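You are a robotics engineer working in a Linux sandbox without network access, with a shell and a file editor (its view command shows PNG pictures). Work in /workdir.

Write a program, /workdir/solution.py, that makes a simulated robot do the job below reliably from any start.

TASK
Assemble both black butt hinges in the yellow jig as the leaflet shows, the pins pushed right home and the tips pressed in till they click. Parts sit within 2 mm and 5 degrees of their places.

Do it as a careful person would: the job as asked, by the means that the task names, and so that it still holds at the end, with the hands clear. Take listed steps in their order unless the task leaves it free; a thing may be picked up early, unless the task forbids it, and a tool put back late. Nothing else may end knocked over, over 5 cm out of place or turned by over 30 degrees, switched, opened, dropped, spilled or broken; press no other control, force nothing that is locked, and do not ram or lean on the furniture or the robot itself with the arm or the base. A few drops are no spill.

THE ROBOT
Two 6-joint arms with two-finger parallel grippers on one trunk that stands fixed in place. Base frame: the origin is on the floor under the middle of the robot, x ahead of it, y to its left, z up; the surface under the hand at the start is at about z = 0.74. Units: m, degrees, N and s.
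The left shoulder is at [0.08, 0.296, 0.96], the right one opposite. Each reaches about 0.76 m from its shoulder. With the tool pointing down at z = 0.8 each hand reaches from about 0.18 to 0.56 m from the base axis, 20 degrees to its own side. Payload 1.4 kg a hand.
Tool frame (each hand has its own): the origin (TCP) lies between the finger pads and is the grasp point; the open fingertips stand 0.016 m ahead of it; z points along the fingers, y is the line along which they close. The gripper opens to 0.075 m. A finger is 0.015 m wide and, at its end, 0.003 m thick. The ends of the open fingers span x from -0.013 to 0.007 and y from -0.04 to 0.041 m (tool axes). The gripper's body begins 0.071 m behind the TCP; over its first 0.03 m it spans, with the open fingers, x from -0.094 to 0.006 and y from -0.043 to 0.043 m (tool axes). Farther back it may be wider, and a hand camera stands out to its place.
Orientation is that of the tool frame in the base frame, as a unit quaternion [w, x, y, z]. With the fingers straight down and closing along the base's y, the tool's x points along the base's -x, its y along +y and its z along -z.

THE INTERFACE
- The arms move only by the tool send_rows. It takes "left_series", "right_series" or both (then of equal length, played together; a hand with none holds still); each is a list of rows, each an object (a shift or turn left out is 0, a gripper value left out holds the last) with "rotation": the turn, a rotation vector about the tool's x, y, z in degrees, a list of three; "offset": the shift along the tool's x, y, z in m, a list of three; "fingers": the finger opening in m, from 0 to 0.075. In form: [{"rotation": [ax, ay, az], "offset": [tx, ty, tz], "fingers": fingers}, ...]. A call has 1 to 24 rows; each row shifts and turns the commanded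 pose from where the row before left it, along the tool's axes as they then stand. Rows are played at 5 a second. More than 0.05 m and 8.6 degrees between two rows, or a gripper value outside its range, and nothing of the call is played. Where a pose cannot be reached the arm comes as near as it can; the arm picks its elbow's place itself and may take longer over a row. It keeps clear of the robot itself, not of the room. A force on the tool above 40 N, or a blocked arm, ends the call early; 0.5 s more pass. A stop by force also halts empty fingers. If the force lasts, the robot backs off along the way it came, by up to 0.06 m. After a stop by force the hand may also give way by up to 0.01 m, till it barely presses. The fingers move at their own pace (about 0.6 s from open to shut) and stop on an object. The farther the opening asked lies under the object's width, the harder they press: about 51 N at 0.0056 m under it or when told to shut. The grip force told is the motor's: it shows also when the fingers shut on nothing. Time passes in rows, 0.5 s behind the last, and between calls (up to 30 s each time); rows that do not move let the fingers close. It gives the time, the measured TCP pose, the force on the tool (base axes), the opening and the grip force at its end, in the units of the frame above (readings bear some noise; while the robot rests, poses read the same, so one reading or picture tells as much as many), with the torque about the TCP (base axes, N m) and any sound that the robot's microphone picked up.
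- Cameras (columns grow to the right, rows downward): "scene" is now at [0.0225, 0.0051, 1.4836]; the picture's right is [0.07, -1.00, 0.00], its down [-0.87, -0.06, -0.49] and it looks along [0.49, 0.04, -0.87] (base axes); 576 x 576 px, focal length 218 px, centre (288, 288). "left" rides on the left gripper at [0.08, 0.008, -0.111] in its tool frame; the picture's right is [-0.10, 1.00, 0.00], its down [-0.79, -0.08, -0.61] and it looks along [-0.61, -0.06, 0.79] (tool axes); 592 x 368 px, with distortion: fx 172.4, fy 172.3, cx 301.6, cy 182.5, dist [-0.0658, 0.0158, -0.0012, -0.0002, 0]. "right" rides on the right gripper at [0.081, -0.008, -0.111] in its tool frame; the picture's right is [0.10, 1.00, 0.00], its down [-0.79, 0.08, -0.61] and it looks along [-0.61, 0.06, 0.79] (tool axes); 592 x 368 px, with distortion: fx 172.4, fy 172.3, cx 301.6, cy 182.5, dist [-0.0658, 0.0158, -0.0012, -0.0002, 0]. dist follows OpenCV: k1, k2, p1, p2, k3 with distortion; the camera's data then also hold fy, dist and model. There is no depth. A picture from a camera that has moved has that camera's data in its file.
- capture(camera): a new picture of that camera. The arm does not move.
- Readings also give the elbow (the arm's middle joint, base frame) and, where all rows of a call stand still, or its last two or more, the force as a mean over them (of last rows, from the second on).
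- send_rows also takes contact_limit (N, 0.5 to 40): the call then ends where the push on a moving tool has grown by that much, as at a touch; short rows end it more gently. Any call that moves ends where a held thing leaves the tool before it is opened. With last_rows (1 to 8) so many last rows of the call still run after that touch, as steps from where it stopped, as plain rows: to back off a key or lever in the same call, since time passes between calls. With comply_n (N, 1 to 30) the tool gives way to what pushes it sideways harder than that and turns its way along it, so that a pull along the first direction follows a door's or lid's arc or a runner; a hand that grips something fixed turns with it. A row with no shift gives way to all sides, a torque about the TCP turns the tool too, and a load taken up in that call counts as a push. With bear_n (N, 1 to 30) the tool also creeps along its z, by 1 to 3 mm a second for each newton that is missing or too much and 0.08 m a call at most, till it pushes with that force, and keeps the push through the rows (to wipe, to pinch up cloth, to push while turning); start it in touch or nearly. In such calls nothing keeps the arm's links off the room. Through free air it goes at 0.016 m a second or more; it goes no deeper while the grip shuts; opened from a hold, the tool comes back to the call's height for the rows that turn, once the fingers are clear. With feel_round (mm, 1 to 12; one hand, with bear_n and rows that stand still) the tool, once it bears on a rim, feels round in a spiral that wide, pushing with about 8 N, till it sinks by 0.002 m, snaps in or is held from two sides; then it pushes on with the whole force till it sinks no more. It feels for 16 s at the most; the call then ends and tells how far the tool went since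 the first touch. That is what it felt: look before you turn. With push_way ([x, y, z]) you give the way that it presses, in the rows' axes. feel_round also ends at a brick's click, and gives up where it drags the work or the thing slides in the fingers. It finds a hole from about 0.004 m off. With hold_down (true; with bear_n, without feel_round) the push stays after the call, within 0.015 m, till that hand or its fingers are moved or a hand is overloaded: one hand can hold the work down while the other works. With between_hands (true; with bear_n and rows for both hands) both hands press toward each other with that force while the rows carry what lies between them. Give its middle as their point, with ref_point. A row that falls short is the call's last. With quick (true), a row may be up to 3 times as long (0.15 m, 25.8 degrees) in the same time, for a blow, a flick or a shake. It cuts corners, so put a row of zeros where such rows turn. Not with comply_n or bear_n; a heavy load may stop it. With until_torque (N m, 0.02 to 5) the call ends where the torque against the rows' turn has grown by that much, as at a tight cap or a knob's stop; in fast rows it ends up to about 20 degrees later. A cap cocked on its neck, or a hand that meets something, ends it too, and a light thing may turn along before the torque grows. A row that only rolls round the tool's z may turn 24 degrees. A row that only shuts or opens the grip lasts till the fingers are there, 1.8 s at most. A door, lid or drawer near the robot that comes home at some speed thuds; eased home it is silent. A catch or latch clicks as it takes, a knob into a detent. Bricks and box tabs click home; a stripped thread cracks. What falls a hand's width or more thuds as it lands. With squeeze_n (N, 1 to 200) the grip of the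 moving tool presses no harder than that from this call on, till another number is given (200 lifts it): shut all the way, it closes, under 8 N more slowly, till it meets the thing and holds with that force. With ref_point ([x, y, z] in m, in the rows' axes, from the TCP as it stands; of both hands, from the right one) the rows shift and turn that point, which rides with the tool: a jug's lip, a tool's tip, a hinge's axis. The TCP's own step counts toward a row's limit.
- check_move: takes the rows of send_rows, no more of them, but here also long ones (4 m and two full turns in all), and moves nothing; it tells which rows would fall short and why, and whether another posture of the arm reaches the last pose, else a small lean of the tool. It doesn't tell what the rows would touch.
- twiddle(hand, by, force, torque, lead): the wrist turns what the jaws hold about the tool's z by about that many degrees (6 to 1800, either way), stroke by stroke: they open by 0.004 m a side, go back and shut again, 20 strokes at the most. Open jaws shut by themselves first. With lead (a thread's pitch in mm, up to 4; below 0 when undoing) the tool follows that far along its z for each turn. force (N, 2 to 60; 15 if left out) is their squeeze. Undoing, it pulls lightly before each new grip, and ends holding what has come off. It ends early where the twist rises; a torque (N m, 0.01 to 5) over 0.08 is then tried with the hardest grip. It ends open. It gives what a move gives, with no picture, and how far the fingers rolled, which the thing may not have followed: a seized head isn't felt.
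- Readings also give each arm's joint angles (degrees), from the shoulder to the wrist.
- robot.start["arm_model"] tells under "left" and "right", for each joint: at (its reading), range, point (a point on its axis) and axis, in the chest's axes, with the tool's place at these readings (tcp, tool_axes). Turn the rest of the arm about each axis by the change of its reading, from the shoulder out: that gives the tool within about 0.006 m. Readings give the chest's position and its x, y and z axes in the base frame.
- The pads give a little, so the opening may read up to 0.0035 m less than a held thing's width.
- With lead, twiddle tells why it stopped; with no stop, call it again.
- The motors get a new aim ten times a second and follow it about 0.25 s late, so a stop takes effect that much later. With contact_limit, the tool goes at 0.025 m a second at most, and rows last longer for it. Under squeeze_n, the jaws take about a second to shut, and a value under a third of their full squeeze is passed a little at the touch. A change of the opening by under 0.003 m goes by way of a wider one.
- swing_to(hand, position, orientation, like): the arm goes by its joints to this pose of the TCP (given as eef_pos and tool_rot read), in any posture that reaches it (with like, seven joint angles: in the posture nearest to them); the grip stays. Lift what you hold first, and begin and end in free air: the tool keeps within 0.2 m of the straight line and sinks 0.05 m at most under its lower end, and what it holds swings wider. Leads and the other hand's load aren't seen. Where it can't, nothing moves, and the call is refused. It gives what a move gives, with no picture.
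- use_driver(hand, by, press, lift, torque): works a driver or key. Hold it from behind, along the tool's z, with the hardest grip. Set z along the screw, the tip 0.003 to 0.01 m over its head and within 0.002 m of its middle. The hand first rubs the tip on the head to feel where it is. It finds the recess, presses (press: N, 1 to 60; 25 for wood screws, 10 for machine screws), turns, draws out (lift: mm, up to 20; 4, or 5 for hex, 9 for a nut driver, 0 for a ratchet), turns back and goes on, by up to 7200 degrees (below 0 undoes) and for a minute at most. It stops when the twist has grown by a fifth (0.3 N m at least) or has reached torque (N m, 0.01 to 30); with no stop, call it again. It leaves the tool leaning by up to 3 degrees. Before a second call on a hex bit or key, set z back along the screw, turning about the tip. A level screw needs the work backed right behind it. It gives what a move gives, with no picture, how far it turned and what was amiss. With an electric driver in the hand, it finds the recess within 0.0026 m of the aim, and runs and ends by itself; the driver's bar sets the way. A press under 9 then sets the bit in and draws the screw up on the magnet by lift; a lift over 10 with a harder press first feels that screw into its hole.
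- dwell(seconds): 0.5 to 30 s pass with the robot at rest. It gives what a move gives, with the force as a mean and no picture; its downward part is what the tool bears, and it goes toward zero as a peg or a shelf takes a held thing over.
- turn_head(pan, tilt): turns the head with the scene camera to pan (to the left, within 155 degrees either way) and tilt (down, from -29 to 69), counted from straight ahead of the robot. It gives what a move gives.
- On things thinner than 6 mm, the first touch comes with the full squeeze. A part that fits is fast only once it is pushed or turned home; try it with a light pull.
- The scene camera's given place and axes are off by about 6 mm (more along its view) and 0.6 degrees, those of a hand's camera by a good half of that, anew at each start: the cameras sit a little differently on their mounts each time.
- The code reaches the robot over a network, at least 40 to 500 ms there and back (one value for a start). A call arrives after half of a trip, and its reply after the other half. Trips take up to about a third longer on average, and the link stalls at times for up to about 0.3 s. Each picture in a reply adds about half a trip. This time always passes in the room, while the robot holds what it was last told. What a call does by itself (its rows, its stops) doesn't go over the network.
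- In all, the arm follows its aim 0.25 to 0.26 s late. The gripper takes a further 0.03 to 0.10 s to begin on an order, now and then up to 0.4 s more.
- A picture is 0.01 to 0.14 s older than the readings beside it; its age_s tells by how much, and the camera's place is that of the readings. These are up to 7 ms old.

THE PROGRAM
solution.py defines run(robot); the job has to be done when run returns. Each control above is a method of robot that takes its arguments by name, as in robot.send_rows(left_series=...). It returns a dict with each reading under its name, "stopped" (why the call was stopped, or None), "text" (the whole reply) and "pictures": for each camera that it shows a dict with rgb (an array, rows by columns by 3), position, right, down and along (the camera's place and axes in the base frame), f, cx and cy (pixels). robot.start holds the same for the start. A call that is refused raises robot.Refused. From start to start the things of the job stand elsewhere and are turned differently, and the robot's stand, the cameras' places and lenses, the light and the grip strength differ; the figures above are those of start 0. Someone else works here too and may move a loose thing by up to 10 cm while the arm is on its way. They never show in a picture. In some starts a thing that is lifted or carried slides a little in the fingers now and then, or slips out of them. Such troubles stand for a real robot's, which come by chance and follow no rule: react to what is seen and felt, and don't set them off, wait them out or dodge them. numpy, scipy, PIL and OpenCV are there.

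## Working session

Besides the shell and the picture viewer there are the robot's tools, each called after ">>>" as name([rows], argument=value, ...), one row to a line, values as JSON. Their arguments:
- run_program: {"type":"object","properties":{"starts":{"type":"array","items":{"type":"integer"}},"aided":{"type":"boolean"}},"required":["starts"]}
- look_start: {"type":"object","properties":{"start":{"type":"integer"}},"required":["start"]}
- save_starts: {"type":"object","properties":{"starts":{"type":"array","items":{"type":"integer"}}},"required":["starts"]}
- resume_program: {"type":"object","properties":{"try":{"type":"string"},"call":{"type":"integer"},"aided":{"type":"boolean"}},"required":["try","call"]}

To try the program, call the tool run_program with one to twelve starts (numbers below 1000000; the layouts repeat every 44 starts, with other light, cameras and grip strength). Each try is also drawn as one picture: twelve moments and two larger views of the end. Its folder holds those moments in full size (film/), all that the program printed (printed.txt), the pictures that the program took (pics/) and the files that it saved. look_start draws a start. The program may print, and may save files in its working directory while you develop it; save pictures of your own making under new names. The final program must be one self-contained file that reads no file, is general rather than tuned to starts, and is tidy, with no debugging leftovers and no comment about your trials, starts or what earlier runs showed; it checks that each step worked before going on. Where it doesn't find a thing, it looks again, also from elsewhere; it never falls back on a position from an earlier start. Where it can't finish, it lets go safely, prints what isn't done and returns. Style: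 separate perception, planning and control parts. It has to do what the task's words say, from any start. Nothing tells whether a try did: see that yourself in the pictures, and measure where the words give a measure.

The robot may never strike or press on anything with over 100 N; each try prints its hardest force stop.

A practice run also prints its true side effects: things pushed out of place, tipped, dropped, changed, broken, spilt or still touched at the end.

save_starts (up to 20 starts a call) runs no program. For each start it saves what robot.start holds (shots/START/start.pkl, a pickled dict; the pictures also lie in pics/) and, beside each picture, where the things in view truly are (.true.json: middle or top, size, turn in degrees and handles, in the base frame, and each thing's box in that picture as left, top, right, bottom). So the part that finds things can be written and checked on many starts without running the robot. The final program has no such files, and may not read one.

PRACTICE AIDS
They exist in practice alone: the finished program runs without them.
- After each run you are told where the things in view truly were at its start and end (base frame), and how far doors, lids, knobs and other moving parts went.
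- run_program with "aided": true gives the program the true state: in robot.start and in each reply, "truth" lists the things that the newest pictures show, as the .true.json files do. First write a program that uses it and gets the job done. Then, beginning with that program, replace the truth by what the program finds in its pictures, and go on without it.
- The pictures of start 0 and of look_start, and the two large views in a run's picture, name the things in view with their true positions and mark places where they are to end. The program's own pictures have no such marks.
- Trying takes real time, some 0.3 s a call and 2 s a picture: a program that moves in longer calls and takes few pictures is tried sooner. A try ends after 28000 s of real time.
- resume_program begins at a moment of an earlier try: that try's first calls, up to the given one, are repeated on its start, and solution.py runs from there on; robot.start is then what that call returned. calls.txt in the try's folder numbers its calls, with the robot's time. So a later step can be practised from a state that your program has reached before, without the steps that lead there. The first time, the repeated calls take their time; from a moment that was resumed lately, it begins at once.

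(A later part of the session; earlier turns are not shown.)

>>> run_program(starts=[13])

```text
start 13: the program ran to its end; ended at 400 s after 483 calls; force stops 0; side effects: none; picture: runs/009_start13/film.png
truly, at the start (base frame, m): three-knuckle leaf middle [0.597, 0.347, 0.764], turned 8.0 degrees; two-knuckle leaf middle [0.514, 0.347, 0.764], turned 179.0 degrees; button-head pin middle [0.531, -0.352, 0.764], turned 10.0 degrees; three-knuckle leaf middle [0.597, 0.213, 0.764], turned 8.0 degrees; two-knuckle leaf middle [0.514, 0.213, 0.764], turned 179.0 degrees; button-head pin middle [0.579, -0.352, 0.764], turned 10.0 degrees; button tip middle [0.415, 0.246, 0.763], turned 90.0 degrees; button tip middle [0.415, 0.19, 0.763], turned 90.0 degrees
truly, at the end (base frame, m): three-knuckle leaf middle [0.597, 0.347, 0.764], turned 8.0 degrees; two-knuckle leaf middle [0.514, 0.347, 0.764], turned 179.0 degrees; button-head pin middle [0.531, -0.352, 0.764], turned 10.0 degrees; three-knuckle leaf middle [0.597, 0.213, 0.764], turned 8.0 degrees; two-knuckle leaf middle [0.514, 0.213, 0.764], turned 179.0 degrees; button-head pin middle [0.579, -0.352, 0.764], turned 10.0 degrees; button tip middle [0.415, 0.246, 0.763], turned 90.0 degrees; button tip middle [0.415, 0.19, 0.763], turned 90.0 degrees; leaflet middle [0.774, -0.015, 0.873], turned -88.0 degrees
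.4 1.2 1.2 0.7]
(0.45, 0.1, 0.84) A [1.7 1.5 1.2 1.1 1.1 1.  2.3 1.8 2.2]
(0.45, 0.1, 0.84) A [2.7 0.8 1.3 1.7 0.9 0.9 0.5 0.8 0.7]
(0.45, 0.1, 0.84) B [1.4 2.2 1.7 0.4 0.5 1.3 3.  1.5 1.3]
(0.45, 0.1, 0.84) B [1.6 0.6 0.5 3.7 1.8 1.1 2.1 2.4 0.5]
(0.45, 0.1, 0.84) B [3.1 5.1 1.1 1.1 1.2 2.3 0.9 0.5 1.5]
(0.45, 0.1, 0.84) B [4.9 1.4 1.  1.2 1.1 0.7 0.9 0.5 0.3]
(0.45, 0.1, 0.84) B [2.9 4.3 1.  1.8 2.1 0.6 0.3 0.4 2.8]
(0.45, 0.1, 0.84) B [1.3 6.1 2.9 2.7 1.5 1.1 2.  1.8 2.9]
(0.45, 0.1, 0.84) B [1.2 1.3 0.7 1.3 0.7 0.8 1.8 1.  0.7]
(0.45, 0.1, 0.84) B [1.1 1.3 1.6 1.4 2.7 1.6 0.6 0.7 0.7]
(0.45, 0.1, 0.84) C [3.  0.9 0.2 2.  1.6 1.3 0.7 0.5 0.5]
(0.45, 0.1, 0.84) C [1.8 0.3 0.3 0.5 1.2 0.9 0.8 1.  1.1]
(0.45, 0.1, 0.84) C [1.8 0.8 0.9 0.8 1.5 1.3 0.3 0.5 2.4]
(0.45, 0.1, 0.84) C [3.5 3.1 2.3 0.8 0.5 0.5 0.6 0.6 0.7]
(0.45, 0.1, 0.84) C [3.5 1.5 1.2 1.1 2.  2.5 0.8 0.9 0.9]
(0.45, 0.1, 0.84) C [6.1 2.  1.8 1.  1.2 3.  1.1 1.2 1.7]
(0.45, 0.1, 0.84) C [2.5 1.3 0.9 0.8 0.6 0.8 0.8 0.7 0.6]
(0.45, 0.1, 0.84) C [3.7 1.8 2.2 1.6 1.8 1.8 1.  0.9 1.6]
(0.58, -0.02, 0.84) A [1.6 0.2 1.  2.3 0.8 0.9 1.5 1.1 0.9]
(0.58, -0.02, 0.84) A [0.5 0.6 0.5 0.5 0.5 1.5 0.9 0.8 0.6]
(0.58, -0.02, 0.84) A [3.1 2.4 6.4 1.  3.9 2.5 2.6 2.7 3.4]
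(0.58, -0.02, 0.84) A [4.7 3.5 1.1 5.1 1.2 2.5 0.9 3.5 0.7]
(0.58, -0.02, 0.84) A [5.7 0.9 1.2 0.8 0.9 2.7 1.8 1.8 1.9]
(0.58, -0.02, 0.84) A [1.8 2.  6.7 2.7 4.2 1.7 1.8 1.  1.7]
(0.58, -0.02, 0.84) A [4.9 2.1 0.8 0.6 1.1 1.1 0.9 0.8 1. ]
(0.58, -0.02, 0.84) A [7.1 1.8 1.  1.1 1.9 1.6 1.7 1.  2.3]
(0.58, -0.02, 0.84) B [5.3 3.9 4.8 3.3 1.6 0.6 0.3 0.2 2.8]
(0.58, -0.02, 0.84) B [3.7 4.9 1.6 1.7 1.8 3.8 2.8 2.4 5.5]
(0.58, -0.02, 0.84) B [5.5 0.7 3.3 1.2 1.  2.1 1.1 6.1 4. ]
(0.58, -0.02, 0.84) B [1.6 2.9 3.8 8.7 2.8 5.3 5.  7.6 2.3]
(0.58, -0.02, 0.84) B [3.6 2.9 4.7 2.2 2.7 1.6 1.1 0.5 1.1]
(0.58, -0.02, 0.84) B [5.7 1.4 3.1 2.2 4.5 3.1 0.3 2.3 4.1]
(0.58, -0.02, 0.84) B [4.  5.  3.6 1.4 3.4 3.  6.7 3.  3.1]
(0.58, -0.02, 0.84) B [5.  1.6 0.3 1.5 1.9 1.2 1.7 1.  3. ]
(0.58, -0.02, 0.84) C [5.4 1.3 2.  2.9 1.  1.6 2.1 0.9 0.5]
(0.58, -0.02, 0.84) C [3.7 1.  1.7 2.4 3.8 3.  6.7 2.4 9.4]
(0.58, -0.02, 0.84) C [2.6 1.9 2.7 3.4 4.8 2.9 1.6 4.5 1.1]
(0.58, -0.02, 0.84) C [3.2 0.5 0.5 1.9 3.5 1.5 1.2 0.9 1.4]
(0.58, -0.02, 0.84) C [4.1 2.7 1.8 2.5 1.9 2.5 4.1 3.3 6.3]
(0.58, -0.02, 0.84) C [3.3 1.  1.1 2.2 2.4 0.6 1.6 3.5 4.9]
(0.58, -0.02, 0.84) C [3.7 1.3 1.3 0.7 0.8 0.9 1.6 0.4 0.2]
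(0.58, -0.02, 0.84) C [5.  0.8 1.6 0.6 0.6 2.7 1.1 5.2 3.2]
```

```bash
cd /workdir; ls; wc -l src/* dev/*.py; cat src/a_base.py src/b_shapes.py
```

```text
dev
pics
runs
shots
solution.py
src
start0
   60 src/a_base.py
   21 src/b_shapes.py
  214 src/c_vision.py
   38 src/d_kin.py
  160 dev/geo.py
   16 dev/grid.py
   43 dev/kin.py
   37 dev/lib.py
   14 dev/logm.py
   15 dev/mont.py
  618 total
import itertools

import cv2
import numpy as np
from scipy.spatial import ConvexHull
from scipy.spatial.transform import Rotation

MM = 0.001
DEG = np.pi / 180
X, Y, Z = np.eye(3)


# ======================================================================================
# Rigid motions (4 x 4 matrices; a twist is a shift followed by a rotation vector)
# ======================================================================================

def unit(v):
    v = np.asarray(v, float)
    return v / np.maximum(np.linalg.norm(v, axis=-1, keepdims=True), 1e-12)


def rot(vector):
    return cv2.Rodrigues(np.asarray(vector, float))[0]


def rot_vector(matrix):
    return Rotation.from_matrix(matrix).as_rotvec()


def pose(position=(0, 0, 0), axes=None):
    out = np.eye(4)
    out[:3, 3] = position
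    if axes is not None:
        out[:3, :3] = axes
    return out


def inverse(a):
    return pose(-a[:3, :3].T @ a[:3, 3], a[:3, :3].T)


def apply(a, points):
    return np.asarray(points, float) @ a[:3, :3].T + a[:3, 3]


def shifted(a, shift):
    return pose(a[:3, 3] + shift, a[:3, :3])


def twisted(a, twist):
    """The pose shifted, and turned about its own origin, along the outer axes."""
    return pose(a[:3, 3] + twist[:3], rot(twist[3:]) @ a[:3, :3])


def twist_between(a, b):
    return np.r_[b[:3, 3] - a[:3, 3], rot_vector(b[:3, :3] @ a[:3, :3].T)]


def heading(a):
    return np.arctan2(a[1, 0], a[0, 0])


TABLE_Z = 0.74
TABLE, YELLOW, STEEL, BLACK, WOOD, BRASS, FINGER, HIDDEN = range(8)
PAINT_LOOK = np.array([[0.0, 0.0], [0.03, 0.68], [0.0, 0.08], [-0.14, -0.03], [0.0, 0.33], [0.06, 0.62],
                       [-0.16, 0.0], [0.0, 0.0]])


def box(xs, ys, zs):
    return np.array(list(itertools.product(xs, ys, zs)), float)


def turned(profile, height=0.0, sides=20):
    """Corners of a round piece along y, from (y, radius) pairs."""
    angles = (np.arange(sides) + 0.5) * 2 * np.pi / sides
    return np.array([(1.006 * r * np.cos(a), y, height + 1.006 * r * np.sin(a)) for y, r in profile for a in angles])


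def stud(x, y, radius, zs, sides=6, phase=0.0):
    angles = phase + np.arange(sides) * 2 * np.pi / sides
    return np.array([(x + radius * np.cos(a), y + radius * np.sin(a), z) for z in zs for a in angles])
```

```bash
cd /workdir; cat src/c_vision.py src/d_kin.py
```

```text
# ======================================================================================
# Perception: the edges of the known shapes are fitted to the pictures
# ======================================================================================

class Solid:
    """A convex piece of a body, in one paint."""

    def __init__(self, corners, paint):
        self.corners, self.paint = np.asarray(corners, float), paint
        hull = ConvexHull(self.corners)
        keys = np.round(hull.equations * [1, 1, 1, 10], 4) + 0.0
        _, first, face = np.unique(keys, axis=0, return_index=True, return_inverse=True)
        face = face.ravel()
        self.planes = hull.equations[first]
        edges = np.array([(*np.delete(hull.simplices[i], k), face[i], face[j])
                          for i, around in enumerate(hull.neighbors) for k, j in enumerate(around)
                          if face[i] < face[j]])
        self.ends, self.faces = edges[:, :2], edges[:, 2:]
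        normals = self.planes[:, :3][self.faces]
        self.sharp = np.sum(normals[:, 0] * normals[:, 1], axis=1) < np.cos(50 * DEG)
        self.centre = (self.corners.min(0) + self.corners.max(0)) / 2
        self.radius = np.linalg.norm(self.corners - self.centre, axis=1).max()

    def hit(self, eye, rays):
        """Which rays meet the solid, and how far from the eye."""
        to_centre = self.centre - eye
        along = rays @ to_centre
        near = np.flatnonzero((to_centre @ to_centre - along ** 2 < self.radius ** 2) & (along > -self.radius))
        slope = rays[near] @ self.planes[:, :3].T
        slope[slope == 0] = 1e-12
        reach = -(self.planes[:, :3] @ eye + self.planes[:, 3]) / slope
        enter = np.where(slope < 0, reach, 0).max(axis=1)
        met = enter < np.where(slope > 0, reach, np.inf).min(axis=1)
        return near[met], enter[met]


class Body:
    """A rigid thing and where it is thought to be."""

    def __init__(self, name, shape, place=None):
        self.name, self.shape = name, shape
        self.pose = pose() if place is None else place

    def at(self, place):
        return Body(self.name, self.shape, place)


def cast(eye, rays, bodies):
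    """Depth, paint and body number of what each ray meets first; the table lies behind all."""
    depth = np.where(rays[:, 2] < 0, (TABLE_Z - eye[2]) / np.minimum(rays[:, 2], -1e-9), np.inf)
    paint = np.full(len(rays), TABLE)
    owner = np.full(len(rays), -1)
    for number, body in enumerate(bodies):
        own_eye, own_rays = apply(inverse(body.pose), eye), rays @ body.pose[:3, :3]
        for solid in body.shape:
            met, reach = solid.hit(own_eye, own_rays)
            front = reach < depth[met]
            met = met[front]
            depth[met], paint[met], owner[met] = reach[front], solid.paint, number
    return depth, paint, owner


class Picture:
    """A picture with its lens; pose is the camera's place, first as read and then as fitted."""

    def __init__(self, shot):
        self.focal = np.array([shot["f"], shot.get("fy", shot["f"])], float)
        self.centre = np.array([shot["cx"], shot["cy"]], float) - 0.5
        self.dist = np.array(shot.get("dist", np.zeros(5)), float)
        axes = Rotation.from_matrix(np.column_stack([shot["right"], shot["down"], shot["along"]])).as_matrix()
        self.pose = pose(shot["position"], axes)
        self.rgb = balance(np.asarray(shot["rgb"], np.float32))
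        self.size = np.array(self.rgb.shape[1::-1])
        self.look = appearance(cv2.GaussianBlur(self.rgb, (0, 0), 0.6))

    def project(self, points):
        local = (points - self.pose[:3, 3]) @ self.pose[:3, :3]
        flat = np.clip(local[..., :2] / np.maximum(local[..., 2:], 1e-3), -3, 3)
        x, y = flat[..., 0], flat[..., 1]
        k1, k2, p1, p2, k3 = self.dist
        r2 = x * x + y * y
        radial = 1 + r2 * (k1 + r2 * (k2 + r2 * k3))
        bent = np.stack([x * radial + 2 * p1 * x * y + p2 * (r2 + 2 * x * x),
                         y * radial + 2 * p2 * x * y + p1 * (r2 + 2 * y * y)], -1)
        return bent * self.focal + self.centre

    def rays(self, pixels):
        flat = (np.asarray(pixels, float).reshape(-1, 1, 2) - self.centre) / self.focal
        if len(flat):
            flat = cv2.undistortPointsIter(flat, np.eye(3), self.dist, None, None, (cv2.TERM_CRITERIA_COUNT, 12, 0))
        return unit(np.c_[flat[:, 0], np.ones(len(flat))]) @ self.pose[:3, :3].T

    def on_level(self, pixels, height):
        rays, eye = self.rays(pixels), self.pose[:3, 3]
        return eye + rays * ((height - eye[2]) / np.minimum(rays[:, 2], -1e-3))[:, None]

    def shows(self, pixels, margin=3):
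        return np.all((pixels > margin) & (pixels < self.size - 1 - margin), axis=-1)


def balance(rgb):
    """Takes out the colour cast; most of what the cameras see is grey."""
    pixels = rgb[::4, ::4].reshape(-1, 3)
    pixels = pixels[(pixels.min(axis=1) > 35) & (pixels.max(axis=1) < 235)]
    if len(pixels) < 50:
        return rgb
    tints = pixels / pixels.mean(axis=1, keepdims=True)
    grey = tints[np.abs(tints - 1).max(axis=1) < 0.2]
    return rgb / (np.median(grey, axis=0) if len(grey) > 50 else 1).astype(np.float32) if len(grey) > 50 else rgb


def appearance(rgb):
    """Lightness and warmth (yellow against blue) of each pixel; warmth hardly changes in shadow."""
    warm = (0.65 * rgb[..., 0] + 0.35 * rgb[..., 1]) + 8
    return np.stack([0.25 * np.log(warm), 1 - (rgb[..., 2] + 8) / warm], -1).astype(np.float32)


def sample(image, pixels):
    pixels = pixels.astype(np.float32)
    return cv2.remap(image, pixels[..., 0], pixels[..., 1], cv2.INTER_CUBIC, borderMode=cv2.BORDER_REPLICATE)


class Outline:
    """Points on those edges of a body where the picture should change from one paint to another."""

    def __init__(self, picture, body, scene, spacing=3.0):
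        eye = picture.pose[:3, 3]
        own_eye = apply(inverse(body.pose), eye)
        segments, origin = [], []
        for number, solid in enumerate(body.shape):
            front = (solid.planes[:, :3] @ own_eye + solid.planes[:, 3] > 0)[solid.faces]
            ends = solid.ends[(front[:, 0] != front[:, 1])]
            segments.append(solid.corners[ends])
            origin.append(np.c_[np.full(len(ends), number), ends])
        segments, origin = np.concatenate(segments), np.concatenate(origin)
        ends = picture.project(apply(body.pose, segments))
        length = np.minimum(np.linalg.norm(ends[:, 1] - ends[:, 0], axis=1), 600)
        count = np.maximum(np.round(length / spacing), 1).astype(int)
        which = np.repeat(np.arange(len(count)), count)
        share = (np.arange(len(which)) - np.repeat(np.cumsum(count) - count, count) + 0.5) / count[which]
        run = segments[which, 1] - segments[which, 0]
        points = segments[which, 0] + share[:, None] * run
        placed = apply(body.pose, points)
        pixels = picture.project(placed)
        along = unit(picture.project(apply(body.pose, points + 1e-4 * unit(run))) - pixels)
        across = along[:, ::-1] * [1, -1]
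        keep = np.flatnonzero(picture.shows(pixels) & ((placed - eye) @ picture.pose[:3, 2] > 0.02))

        sides = pixels[keep, None] + across[keep, None] * np.array([-1.5, -0.3, 0.3, 1.5])[:, None]
        depth, paint, _ = cast(eye, picture.rays(sides), scene)
        depth, paint = depth.reshape(-1, 4), paint.reshape(-1, 4)
        step = PAINT_LOOK[paint[:, 2]] - PAINT_LOOK[paint[:, 1]]
        good = ((depth[:, 1:3].min(axis=1) > np.linalg.norm(placed[keep] - eye, axis=1) - 2.5 * MM)
                & (paint[:, 0] == paint[:, 1]) & (paint[:, 2] == paint[:, 3])
                & (np.linalg.norm(step, axis=1) > 0.05) & np.all(paint != HIDDEN, axis=1))
        keep = keep[good]
        self.body, self.points, self.across = body, points[keep], across[keep]
        self.step, self.paints = step[good], paint[good, 1:3]
        self.weight = np.minimum(length / count / spacing, 1)[which][keep]
        self.origin, self.share = origin[which][keep], share[keep]

    def pixels(self, picture):
        return picture.project(apply(self.body.pose, self.points))

    def response(self, picture, reach):
        """How well the picture steps in the expected way, at half pixels across each edge point."""
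        offsets = np.arange(-reach - 1, reach + 1.1, 0.5)
        spots = self.pixels(picture)[:, None] + self.across[:, None] * offsets[:, None]
        along = (self.across[:, ::-1] * [1, -1])[:, None]
        look = sum(sample(picture.look, spots + k * along) for k in (-1, 0, 1)) / 3
        slope = np.einsum("nkc,nc->nk", look[:, 4:] - look[:, :-4], self.step)
        return offsets[2:-2], slope / np.sum(self.step ** 2, axis=1, keepdims=True)

    def match(self, picture, reach):
        """Finds the edge next to each point; sets where it lies and how clear it is."""
        self.found = self.pixels(picture)
        self.clear = np.zeros(len(self.points))
        if not len(self.points):
            return
        offsets, response = self.response(picture, reach)
        middle = response[:, 1:-1]
        peaks = np.where((middle >= response[:, :-2]) & (middle > response[:, 2:]), middle, 0)
        best = np.argmax(np.minimum(peaks, 0.6) * np.exp(-0.5 * (offsets[1:-1] / reach) ** 2), axis=1)
        self.clear = np.clip((peaks[np.arange(len(best)), best] - 0.08) / 0.25, 0, 1)
        found = self.found + self.across * offsets[1:-1][best, None]

        # The edge proper lies where the pixels' colour is halfway between its two sides.
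        fine = np.arange(-2.5, 2.6, 0.25)
        along = (self.across[:, ::-1] * [1, -1])[:, None]
        spots = found[:, None] + self.across[:, None] * fine[:, None]
        colours = sum(sample(picture.rgb, spots + k * along) for k in (-1, 0, 1))
        colours = colours - 0.6 * colours.mean(axis=2, keepdims=True)
        change = unit(colours[:, -4] - colours[:, 3])
        slope = np.maximum(np.einsum("nkc,nc->nk", np.diff(colours, axis=1), change), 0)
        slope = slope ** 2 * np.exp(-0.5 * ((fine[1:] - 0.125) / 2.0) ** 2) + 1e-9
        self.found = found + self.across * (slope @ (fine[1:] - 0.125) / slope.sum(axis=1))[:, None]

    def misses(self, picture):
        return np.sum((self.found - self.pixels(picture)) * self.across, axis=1)

    def gradient(self, picture, pivot):
        """Pixels moved across the edges for a twist of the body about a pivot."""
        placed = apply(self.body.pose, self.points)
        pixels = picture.project(placed)
        by_shift = np.stack([np.sum((picture.project(placed + 1e-5 * axis) - pixels) * self.across, axis=1)
                             for axis in np.eye(3)], 1) / 1e-5
        return np.c_[by_shift, np.cross(placed - pivot, by_shift)]

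    def support(self, picture):
        """The share of the outline that the picture confirms."""
        good = self.clear * (np.abs(self.misses(picture)) < 1.0)
        return float(self.weight @ good / max(self.weight.sum(), 4))


class Kinematics:
    """The six moving joints of one arm, from the robot's own arm model."""

    def __init__(self, start, side):
        model = start["arm_model"][side]
        self.moving = [i for i, (low, high) in enumerate(model["range"]) if high > low]
        chest = pose(start["chest position"], np.array(start["chest axes"]).T)
        self.home = np.radians(model["at"])[self.moving]
        self.limits = np.radians(model["range"])[self.moving]
        self.points = apply(chest, np.array(model["point"])[self.moving])
        self.axes = unit(np.array(model["axis"])[self.moving]) @ chest[:3, :3].T
        self.tool = chest @ pose(model["tcp"], Rotation.from_matrix(np.array(model["tool_axes"]).T).as_matrix())

    def forward(self, angles):
        """The tool's pose and its twist for each joint's turn."""
        turn, shift = np.eye(3), np.zeros(3)
        axes, points = np.empty((6, 3)), np.empty((6, 3))
        for i in range(6):
            axes[i], points[i] = turn @ self.axes[i], turn @ self.points[i] + shift
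            turn = turn @ rot(self.axes[i] * (angles[i] - self.home[i]))
            shift = points[i] - turn @ self.points[i]
        tool = pose(shift, turn) @ self.tool
        return tool, np.vstack([np.cross(axes, tool[:3, 3] - points).T, axes.T])

    def solve(self, goal, angles):
        """Joint angles for a pose, sought from the given ones; None where it is out of reach."""
        scale = np.array([1, 1, 1, 0.2, 0.2, 0.2])
        for _ in range(30):
            tool, jacobian = self.forward(angles)
            miss = np.r_[goal[:3, 3] - tool[:3, 3], cv2.Rodrigues(goal[:3, :3] @ tool[:3, :3].T)[0].ravel()] * scale
            if np.linalg.norm(miss) < 2e-5:
                return angles
            jacobian = jacobian * scale[:, None]
            step = np.linalg.solve(jacobian.T @ jacobian + 2e-5 * np.eye(6), jacobian.T @ miss)
            angles = np.clip(angles + step * min(1, 0.4 / np.abs(step).max()), *self.limits.T)
        return None
```

```bash
cd /workdir; cat dev/geo.py dev/lib.py; cat solution.py | tail -80
```

```text
# parametric models + joint fit (dev only)
import sys; sys.path.insert(0,'/workdir/dev')
from lib import *
g=load_src(['a_base','b_shapes','c_vision']); globals().update({k:v for k,v in g.items() if not k.startswith('__')})
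def build(fn,p): return [Solid(c*MM,paint) for c,paint in fn(p)]
def jig(p):
    out=[(box((-p['bx'],p['bx']),(-p['by'],p['by']),(0,p['bz'])),YELLOW)]
    for sx in (-1,1):
        for sy in (-1,1):
            out.append((stud(sx*p['boltx'],sy*p['bolty'],p['boltr'],(p['bz'],p['bz']+p['bolth']),6,p['boltph']*DEG),BLACK))
    for n in (-1,1):
        c=n*p['pitch']/2+p['off']
        for sy in (-1,1):
            out.append((box((c-p['half']-p['padx'],c+p['half']+p['padx']),(sy*p['ch'],sy*p['pady']),(p['bz'],p['pz'])),YELLOW))
            pz=p['pz']; prof=[(0,pz),(0,pz+p['wh']-p['chz']),(p['chx'],pz+p['wh']),(p['wt']-p['och'],pz+p['wh']),(p['wt'],pz+p['wh']-p['och']),(p['wt'],pz)]
            for sx,L in ((1,p['lfar']),(-1,p['lnear'])):
                out.append((np.array([(c+sx*(p['half']+d),sy*y,z) for d,z in prof for y in (p['bw0'],p['bw1'])]),STEEL))
                prof2=[(0,p['bz']),(0,pz+p['swh']-p['schz']),(p['schx'],pz+p['swh']),(p['swt']-p['och'],pz+p['swh']),(p['swt'],pz+p['swh']-p['och']),(p['swt'],p['bz'])]
                out.append((np.array([(c+sx*x,sy*(p['side']+d),z) for d,z in prof2 for x in (p['half']+p['sw0']-L,p['half']+p['sw0'])]),STEEL))
    return out
JIG=dict(bx=118.6,by=85,bz=6,pz=22,boltx=107.6,bolty=75,boltr=6,bolth=4,boltph=0,pitch=119,off=0,half=42,padx=6,ch=17,pady=50,wh=7,chz=4,chx=3,wt=6.5,swh=7,schz=4,schx=3,swt=6.5,och=0.7,lfar=33,lnear=23,bw0=19,bw1=50,side=50.5,sw0=6.5)
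def fingers(gap):
    out=[]
    for s in (-1,1):
        out.append(Solid(np.array([(x,s*(gap*500+y),z) for x,y,z in [(9,-4,19),(9,7,19),(-8,-4,19),(-8,7,19),(9,-4,-30),(9,17,-30),(9,-4,-65),(9,32,-65),(-50,-4,-35),(-50,22,-35),(-90,-4,-65),(-90,32,-65)]])*MM,HIDDEN))
    out.append(Solid(box((-100,12),(-60,60),(-200,-58))*MM,HIDDEN))
    return out
MOUNT={}
for h,s in (('left',1),('right',-1)):
    ax=Rotation.from_matrix(np.column_stack([[-.097*s,.995,0],[-.787,-.077*s,-.612],[-.609,-.0595*s,.791]])).as_matrix()
    MOUNT[h]=pose((.0803,.0078*s,-.1106),ax)
class View:
    def __init__(s,r,name=''):
        s.hand=list(r['pictures'])[0]; s.pic=Picture(r['pictures'][s.hand]); s.read=s.pic.pose.copy(); s.name=name; s.r=r
        s.gap=r.get(s.hand+'_finger_gap',0.075); s.fs=fingers(s.gap)
    def tool(s): return s.pic.pose@inverse(MOUNT[s.hand])
    def hand_body(s): return Body('hand',s.fs,s.tool())
def cam_fit(v,bodies,reaches=(10,10,8,6,4,3,2,2),extra=[]):
    p0=v.tool()
    for reach in reaches:
        outs=[Outline(v.pic,b,bodies+extra+[v.hand_body()]) for b in bodies]
        for o in outs: o.match(v.pic,reach)
        for it in range(4):
            T=v.tool()
            J=-np.concatenate([o.gradient(v.pic,T[:3,3]) for o in outs]); r=np.concatenate([o.misses(v.pic) for o in outs])
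            w=np.concatenate([o.weight*o.clear for o in outs])/(1+(r/(0.3*reach))**2)/(0.3*reach)**2
            P=np.diag(1/np.array([.005]*3+[2*DEG]*3)**2)
            d=np.linalg.solve(J.T@(J*w[:,None])+P,J.T@(w*r)+P@twist_between(T,p0))
            v.pic.pose=twisted(T,d)@MOUNT[v.hand]
    v.outs=outs; return outs
def search(v,bodies,span=(5,5,6),step=1.25,extra=[]):
    # coarse search over turns about the tcp + image shifts
    T0=v.tool(); outs=[Outline(v.pic,b,bodies+extra+[v.hand_body()]) for b in bodies]; outs=[o for o in outs if len(o.points)]
    R=24
    resp=np.concatenate([np.clip(o.response(v.pic,R)[1],0,0.5)*o.weight[:,None] for o in outs]).astype(np.float32)
    J=-np.concatenate([o.gradient(v.pic,T0[:3,3]) for o in outs])
    rng=np.random.default_rng(0); mean=np.zeros(6); sd=np.array([.007]*3+[3*DEG]*3); C=np.diag(sd**2)
    for blur in (6,4,3,2,1.5):
        rb=cv2.GaussianBlur(resp,(0,0),sigmaX=blur,sigmaY=0.01)
        S=rng.multivariate_normal(mean,C,3000); idx=np.clip(((S@J.T+R)*2+.5).astype(int),0,resp.shape[1]-1)
        sc=rb[np.arange(len(J)),idx].sum(1); top=S[np.argsort(-sc)[:60]]; mean=top.mean(0); C=np.cov(top.T)*1.5
    v.pic.pose=twisted(T0,top[0])@MOUNT[v.hand]
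def joint_fit(views,models,params,free,reaches=(3,2,2),lens=False,verbose=True,sig=None):
    """models: list of (name,fn,posefn(params)); views[i].use = names"""
    p0=dict(params)
    for reach in reaches:
        bodies={n:Body(n,build(fn,params),pf(params)) for n,fn,pf in models}
        corners={}
        for k in [None]+free:
            q=dict(params)
            if k: q[k]+=0.01
            corners[k]={n:[apply(pf(q),c*MM) for c,_ in fn(q)] for n,fn,pf in models}
        N=len(free)+(4 if lens else 0); H=np.zeros((N+6*len(views),)*2); b=np.zeros(len(H)); res=[]
        for i,v in enumerate(views):
            scene=[bodies[n] for n in v.use]
            v.outs=[o for o in (Outline(v.pic,bd,scene+[v.hand_body()],2.0) for bd in scene) if len(o.points)]
            for o in v.outs:
                o.match(v.pic,reach); r=o.misses(v.pic); G=o.gradient(v.pic,v.tool()[:3,3])
                J=np.zeros((len(r),len(H))); J[:,N+6*i:N+6*i+6]=-G
                def pts(k):
                    cs=corners[k][o.body.name]; off=np.cumsum([0]+[len(c) for c in cs]); A=np.concatenate(cs)
                    return A[off[o.origin[:,0]]+o.origin[:,1]]*(1-o.share[:,None])+A[off[o.origin[:,0]]+o.origin[:,2]]*o.share[:,None]
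                P0=pts(None)
                for j,k in enumerate(free): J[:,j]=np.sum((pts(k)-P0)*G[:,:3],1)/0.01
                if lens:
                    d=o.pixels(v.pic)-v.pic.centre; r2=np.sum((d/v.pic.focal)**2,1); rad=np.sum(d*o.across,1)
                    J[:,len(free):N]=np.c_[rad/v.pic.focal[0],o.across,rad*r2/100]
                s=0.25*reach; w=o.weight*o.clear/(1+(r/s)**2)/s**2
                H+=J.T@(J*w[:,None]); b+=J.T@(w*r); res.append(r[o.clear>0.5])
            H[N+6*i:N+6*i+6,N+6*i:N+6*i+6]+=np.diag(1/np.array([.01]*3+[4*DEG]*3)**2)
        for j,k in enumerate(free):
            s=(sig or {}).get(k,3.); H[j,j]+=1/s**2; b[j]+=(p0[k]-params[k])/s**2
        for j in range(len(free),N): H[j,j]+=1
        d=np.linalg.solve(H,b); sd=np.sqrt(np.diag(np.linalg.inv(H)))
        for j,k in enumerate(free): params[k]+=d[j]
        for i,v in enumerate(views):
            v.pic.pose=twisted(v.tool(),d[N+6*i:N+6*i+6])@MOUNT[v.hand]
            if lens: dl=d[len(free):N]; v.pic.focal=v.pic.focal+dl[0]; v.pic.centre=v.pic.centre+dl[1:3]; v.pic.dist[0]+=dl[3]/100
        res=np.concatenate(res)
    if verbose:
        print('n',len(res),'med|r|',np.median(abs(res)).round(3),' '.join(f'{k}={params[k]:.2f}({sd[j]:.2f})' for j,k in enumerate(free)))
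        if lens: print(views[0].pic.focal,views[0].pic.centre,views[0].pic.dist,sd[len(free):N])
def ortho(pic,x0,x1,y0,y1,z,sc=3,step=20):
    xs=np.arange(x1,x0,-1/sc); ys=np.arange(y1,y0,-1/sc)
    P=np.stack(np.broadcast_arrays(xs[:,None],ys[None],z),-1)*MM
    im=sample(pic.rgb,pic.project(P)); im=np.ascontiguousarray((255*(np.clip(im,0,255)/255.)**0.7).astype(np.uint8)[:,:,::-1])
    for x in range((x0//step+1)*step,x1,step):
        cv2.putText(im,str(x),(2,int((x1-x)*sc)+3),0,0.35,(0,255,255),1)
        for y in range((y0//step+1)*step,y1,step): cv2.circle(im,(int((y1-y)*sc),int((x1-x)*sc)),1,(255,0,255),-1)
    for y in range((y0//step+1)*step,y1,step): cv2.putText(im,str(y),(int((y1-y)*sc)-10,10),0,0.35,(0,255,255),1)
    return im
def tray(p):
    out=[(box((-p['tx'],p['tx']),(-p['ty'],p['ty']),(0,p['tz'])),WOOD)]
    for s in (-1,1):
        out.append((stud(s*p['tbx'],-s*p['tby'],p['tbr'],(p['tz'],p['tz']+1),12),BLACK))
        for t in (-1,1): out.append((box((p['r0'],p['r1']),(s*67+t*p['ri'],s*67+t*p['ro']),(p['tz'],18)),WOOD))
    return out
def leaf(n):
    def f(p):
        r=p['kr']; w=p['w3'] if n==3 else -p['w2']; s=np.sign(w)
        out=[(box((s*p['pin_edge'],w),(-p['ll'],p['ll']),(-r,-r+p['pt'])),BLACK)]
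        for c in ((-40,0,40) if n==3 else (-20,20)):
            c*=p['kp']/20
            out.append((turned([(c-p['kl'],r),(c+p['kl'],r)]),BLACK))
        return out
    return f
def head(p,s):
    r=p['hr']
    return [(turned([(0,r),(s*p['hl'],r)][:1]+[(s*(p['hl']-p['hc']),r),(s*(p['hl']-p['hc']*0.3),r-p['hc']*0.32),(s*p['hl'],r-p['hc2'])]),BRASS)]
def pin(p): return head(p,-1)+[(turned([(0,p['pr']),(p['pl']-p['ptl'],p['pr']),(p['pl'],p['ptr'])]),BRASS)]
def tip(p): return head(p,1)+[(turned([(0,p['sr']),(-p['sl']+p['stl'],p['sr']),(-p['sl'],p['str'])]),BRASS)]
def tiprack(p):
    out=[(box((-p['ax'],p['ax']),(-p['ay'],p['ay']),(0,p['az'])),WOOD)]
    for s in (-1,1):
        out.append((stud(s*p['abx'],-s*p['aby'],p['abr'],(p['az'],p['az']+1),12),BLACK))
        out.append((box((-4,4),(s*28-p['av0'],s*28+p['av1']),(p['az'],17)),WOOD))
    return out
def pinrack(p):
    out=[(box((-p['cx'],p['cx']),(-p['cy'],p['cy']),(0,p['cz'])),WOOD)]
    for s in (-1,1):
        out.append((stud(s*p['cbx'],-s*p['cby'],p['cbr'],(p['cz'],p['cz']+1),12),BLACK))
        for y in (p['cv0'],p['cv1']): out.append((box((s*24-4,s*24+4),(y-4,y+4),(p['cz'],21)),WOOD))
    return out
PARTS=dict(tx=80,ty=133,tz=6,tbx=73,tby=126,tbr=4,r0=-68,r1=70,ri=17,ro=43,kr=6.5,w3=45.5,w2=35.5,pin_edge=6.5,ll=50,pt=3,kp=20,kl=9.8,
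 hr=6.5,hl=16,hc=4,hc2=3.5,pr=3,pl=93,ptl=7,ptr=1.5,sr=3,sl=7,stl=4,str=1.5,ax=22,ay=54,az=6,abx=15,aby=47,abr=4,av0=7,av1=7,cx=45,cy=66,cz=6,cbx=38,cby=59,cbr=4,cv0=-30,cv1=38,
 trx=400,try_=330,x3=427.5,x2=378.5,arx=265,ary=268,tipy=-4.5,tipz=23.3,crx=405,cry=-298,piny=-340.5,pinz=24.3)
def PP(x,y,z): return pose(np.array([x,y,740+z])*MM)
MODELS=[('tray',tray,lambda p:PP(p['trx'],p['try_'],0)),
 ('3a',leaf(3),lambda p:PP(p['x3'],263,18+p['kr'])),('3b',leaf(3),lambda p:PP(p['x3'],397,18+p['kr'])),
 ('2a',leaf(2),lambda p:PP(p['x2'],263,18+p['kr'])),('2b',leaf(2),lambda p:PP(p['x2'],397,18+p['kr'])),
 ('tiprack',tiprack,lambda p:PP(p['arx'],p['ary'],0)),('ta',tip,lambda p:PP(265,240+p['tipy'],p['tipz'])),('tb',tip,lambda p:PP(265,296+p['tipy'],p['tipz'])),
 ('pinrack',pinrack,lambda p:PP(p['crx'],p['cry'],0)),('pa',pin,lambda p:PP(381,p['piny'],p['pinz'])),('pb',pin,lambda p:PP(429,p['piny'],p['pinz'])),
 ('jig',jig,lambda p:PP(p['jx'],p['jy'],0))]
def scene_for(dx,dy,P=None):
    P=P or pickle.load(open('/workdir/dev/allfit.pkl','rb'))[0]
    return {n:Body(n,build(fn,P),shifted(pf(P),[dx+0.05,dy,0])) for n,fn,pf in MODELS}
def read_pose(r,h):
    q=r[h+'_tool_rot']; return pose(r[h+'_eef_pos'],Rotation.from_quat(q[1:]+q[:1]).as_matrix())
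U=np.array([1000]*3+[1/DEG]*3)
np.set_printoptions(suppress=True,linewidth=200)
import pickle, glob, os
import numpy as np, cv2
def load_src(parts):
    g={}
    src=''.join(open(f'/workdir/src/{p}.py').read() for p in parts)
    exec(compile(src,'src','exec'),g); return g
def overlay(g,pic,outs,sc=3,crop=None,found=True,rot=True):
    im=(255*(np.clip(pic.rgb,0,255)/255.)**0.75).astype(np.uint8)[:,:,::-1]
    pts=np.concatenate([o.pixels(pic) for o in outs]) if outs else np.zeros((0,2))
    if crop is None:
        if len(pts): crop=(max(int(pts[:,0].min())-10,0),max(int(pts[:,1].min())-10,0),int(pts[:,0].max())+10,int(pts[:,1].max())+10)
        else: crop=(0,0,im.shape[1],im.shape[0])
    x0,y0,x1,y1=crop
    im=cv2.resize(np.ascontiguousarray(im[y0:y1,x0:x1]),None,fx=sc,fy=sc,interpolation=cv2.INTER_CUBIC)
    for o in outs:
        px=o.pixels(pic)
        for i,p in enumerate(px):
            P=(p-[x0,y0]+0.5)*sc-0.5; a=o.across[i][::-1]*[1,-1]*sc*0.7
            col=(0,255,255)
            if found and hasattr(o,'found'):
                m=abs(np.sum((o.found[i]-p)*o.across[i]))
                col=(0,0,255) if o.clear[i]<0.3 else ((0,255,0) if m<0.5 else ((255,255,0) if m<1 else (255,0,255)))
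            cv2.line(im,tuple(((P-a)*16).astype(int)),tuple(((P+a)*16).astype(int)),col,1,cv2.LINE_AA,4)
    return np.ascontiguousarray(im[::-1,::-1]) if rot else im
def tile(ims,W=1500,out='/tmp/a.png'):
    rows=[];cur=[]
    for im in ims:
        if cur and sum(i.shape[1] for i in cur)+im.shape[1]>W: rows.append(cur);cur=[]
        cur.append(im[:,:W])
    rows.append(cur); R=[]
    for r in rows:
        h=max(i.shape[0] for i in r); c=np.zeros((h,W,3),np.uint8); x=0
        for i in r: c[:i.shape[0],x:x+i.shape[1]]=i; x+=i.shape[1]
        R.append(c)
    cv2.imwrite(out,np.vstack(R))
def label(im,t):
    cv2.putText(im,str(t),(3,14),0,0.45,(0,255,255),1); return im
def heading(a):
    return np.arctan2(a[1, 0], a[0, 0])


class Kinematics:
    """The six moving joints of one arm, from the robot's own arm model."""

    def __init__(self, start, side):
        model = start["arm_model"][side]
        self.moving = [i for i, (low, high) in enumerate(model["range"]) if high > low]
        chest = pose(start["chest position"], np.array(start["chest axes"]).T)
        self.home = np.radians(model["at"])[self.moving]
        self.limits = np.radians(model["range"])[self.moving]
        self.points = apply(chest, np.array(model["point"])[self.moving])
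        self.axes = unit(np.array(model["axis"])[self.moving]) @ chest[:3, :3].T
        self.tool = chest @ pose(model["tcp"], Rotation.from_matrix(np.array(model["tool_axes"]).T).as_matrix())

    def forward(self, angles):
        """The tool's pose and its twist for each joint's turn."""
        turn, shift = np.eye(3), np.zeros(3)
        axes, points = np.empty((6, 3)), np.empty((6, 3))
        for i in range(6):
            axes[i], points[i] = turn @ self.axes[i], turn @ self.points[i] + shift
            turn = turn @ rot(self.axes[i] * (angles[i] - self.home[i]))
            shift = points[i] - turn @ self.points[i]
        tool = pose(shift, turn) @ self.tool
        return tool, np.vstack([np.cross(axes, tool[:3, 3] - points).T, axes.T])

    def solve(self, goal, angles):
        """Joint angles for a pose, sought from the given ones; None where it is out of reach."""
        scale = np.array([1, 1, 1, 0.2, 0.2, 0.2])
        for _ in range(30):
            tool, jacobian = self.forward(angles)
            miss = np.r_[goal[:3, 3] - tool[:3, 3], cv2.Rodrigues(goal[:3, :3] @ tool[:3, :3].T)[0].ravel()] * scale
            if np.linalg.norm(miss) < 2e-5:
                return angles
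            jacobian = jacobian * scale[:, None]
            step = np.linalg.solve(jacobian.T @ jacobian + 2e-5 * np.eye(6), jacobian.T @ miss)
            angles = np.clip(angles + step * min(1, 0.4 / np.abs(step).max()), *self.limits.T)
        return None
import pickle
DOWN=np.diag([-1,1,-1.])
def quat(R):
    x,y,z,w=Rotation.from_matrix(R).as_quat(); return [float(w),float(x),float(y),float(z)]
def read_pose(r,h):
    q=r[h+'_tool_rot']; return pose(r[h+'_eef_pos'],Rotation.from_quat(q[1:]+q[:1]).as_matrix())
LOG=[]
def run(robot):
    k=Kinematics(robot.start,'left')
    robot.swing_to(hand='right',position=[0.3,-0.35,0.95],orientation=quat(DOWN))
    R=rot([0,-20*DEG,0])@rot([-30*DEG,0,0])@rot([0,0,-90*DEG])@DOWN
    rng=np.random.default_rng(0)
    for base in ((0.45,0.1,0.84),(0.58,-0.02,0.84)):
        cmd=pose(np.array(base)+[0,0,.03],R)
        r=robot.swing_to(hand='left',position=list(cmd[:3,3]),orientation=quat(R))
        def go(T,n=1,hold=0):
            nonlocal cmd,r
            d=inverse(cmd)@T
            rows=[{'offset':list(d[:3,3]/n),'rotation':list(rot_vector(d[:3,:3])/DEG/n)}]*n+[{}]*hold
            r=robot.send_rows(left_series=rows); cmd=T
        for mode in ('A','B','C'):
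            for trial in range(8):
                goal=pose(base+rng.uniform(-.008,.008,3),R)
                go(goal,3); errs=[]
                for it in range(9):
                    T=read_pose(r,'left'); e=twist_between(T,goal); errs.append(e*1000)
                    q=np.radians(np.delete(r['left_joint angles'],2))
                    qc=k.solve(cmd,q); qr=k.solve(T,q); J=k.forward(q)[1]
                    LOG.append((base,mode,trial,it,qc,qr,q,e,cmd.copy(),T))
                    if mode=='A': go(shifted(cmd,0.8*e[:3]))
                    elif mode=='C': go(shifted(cmd,1.0*e[:3]))
                    else:
                        dq=np.zeros(6); dq[:3]=np.linalg.solve(J[:3,:3],e[:3])
                        band=np.radians([0.1,0.35,0.25,0,0,0]); bias=np.radians([0,0,-0.2,0,0,0])
                        lead=(qc-qr-bias)*np.sign(dq)
                        big=np.abs(dq)*np.linalg.norm(J[:3],axis=0)>0.0004
                        dq=0.8*dq+np.sign(dq)*np.maximum(band-lead,0)*big
                        go(k.forward(qc+dq)[0])
                print(base,mode,np.linalg.norm(np.array(errs)[:,:3],axis=1).round(1))
    pickle.dump(LOG,open('log.pkl','wb'))
```

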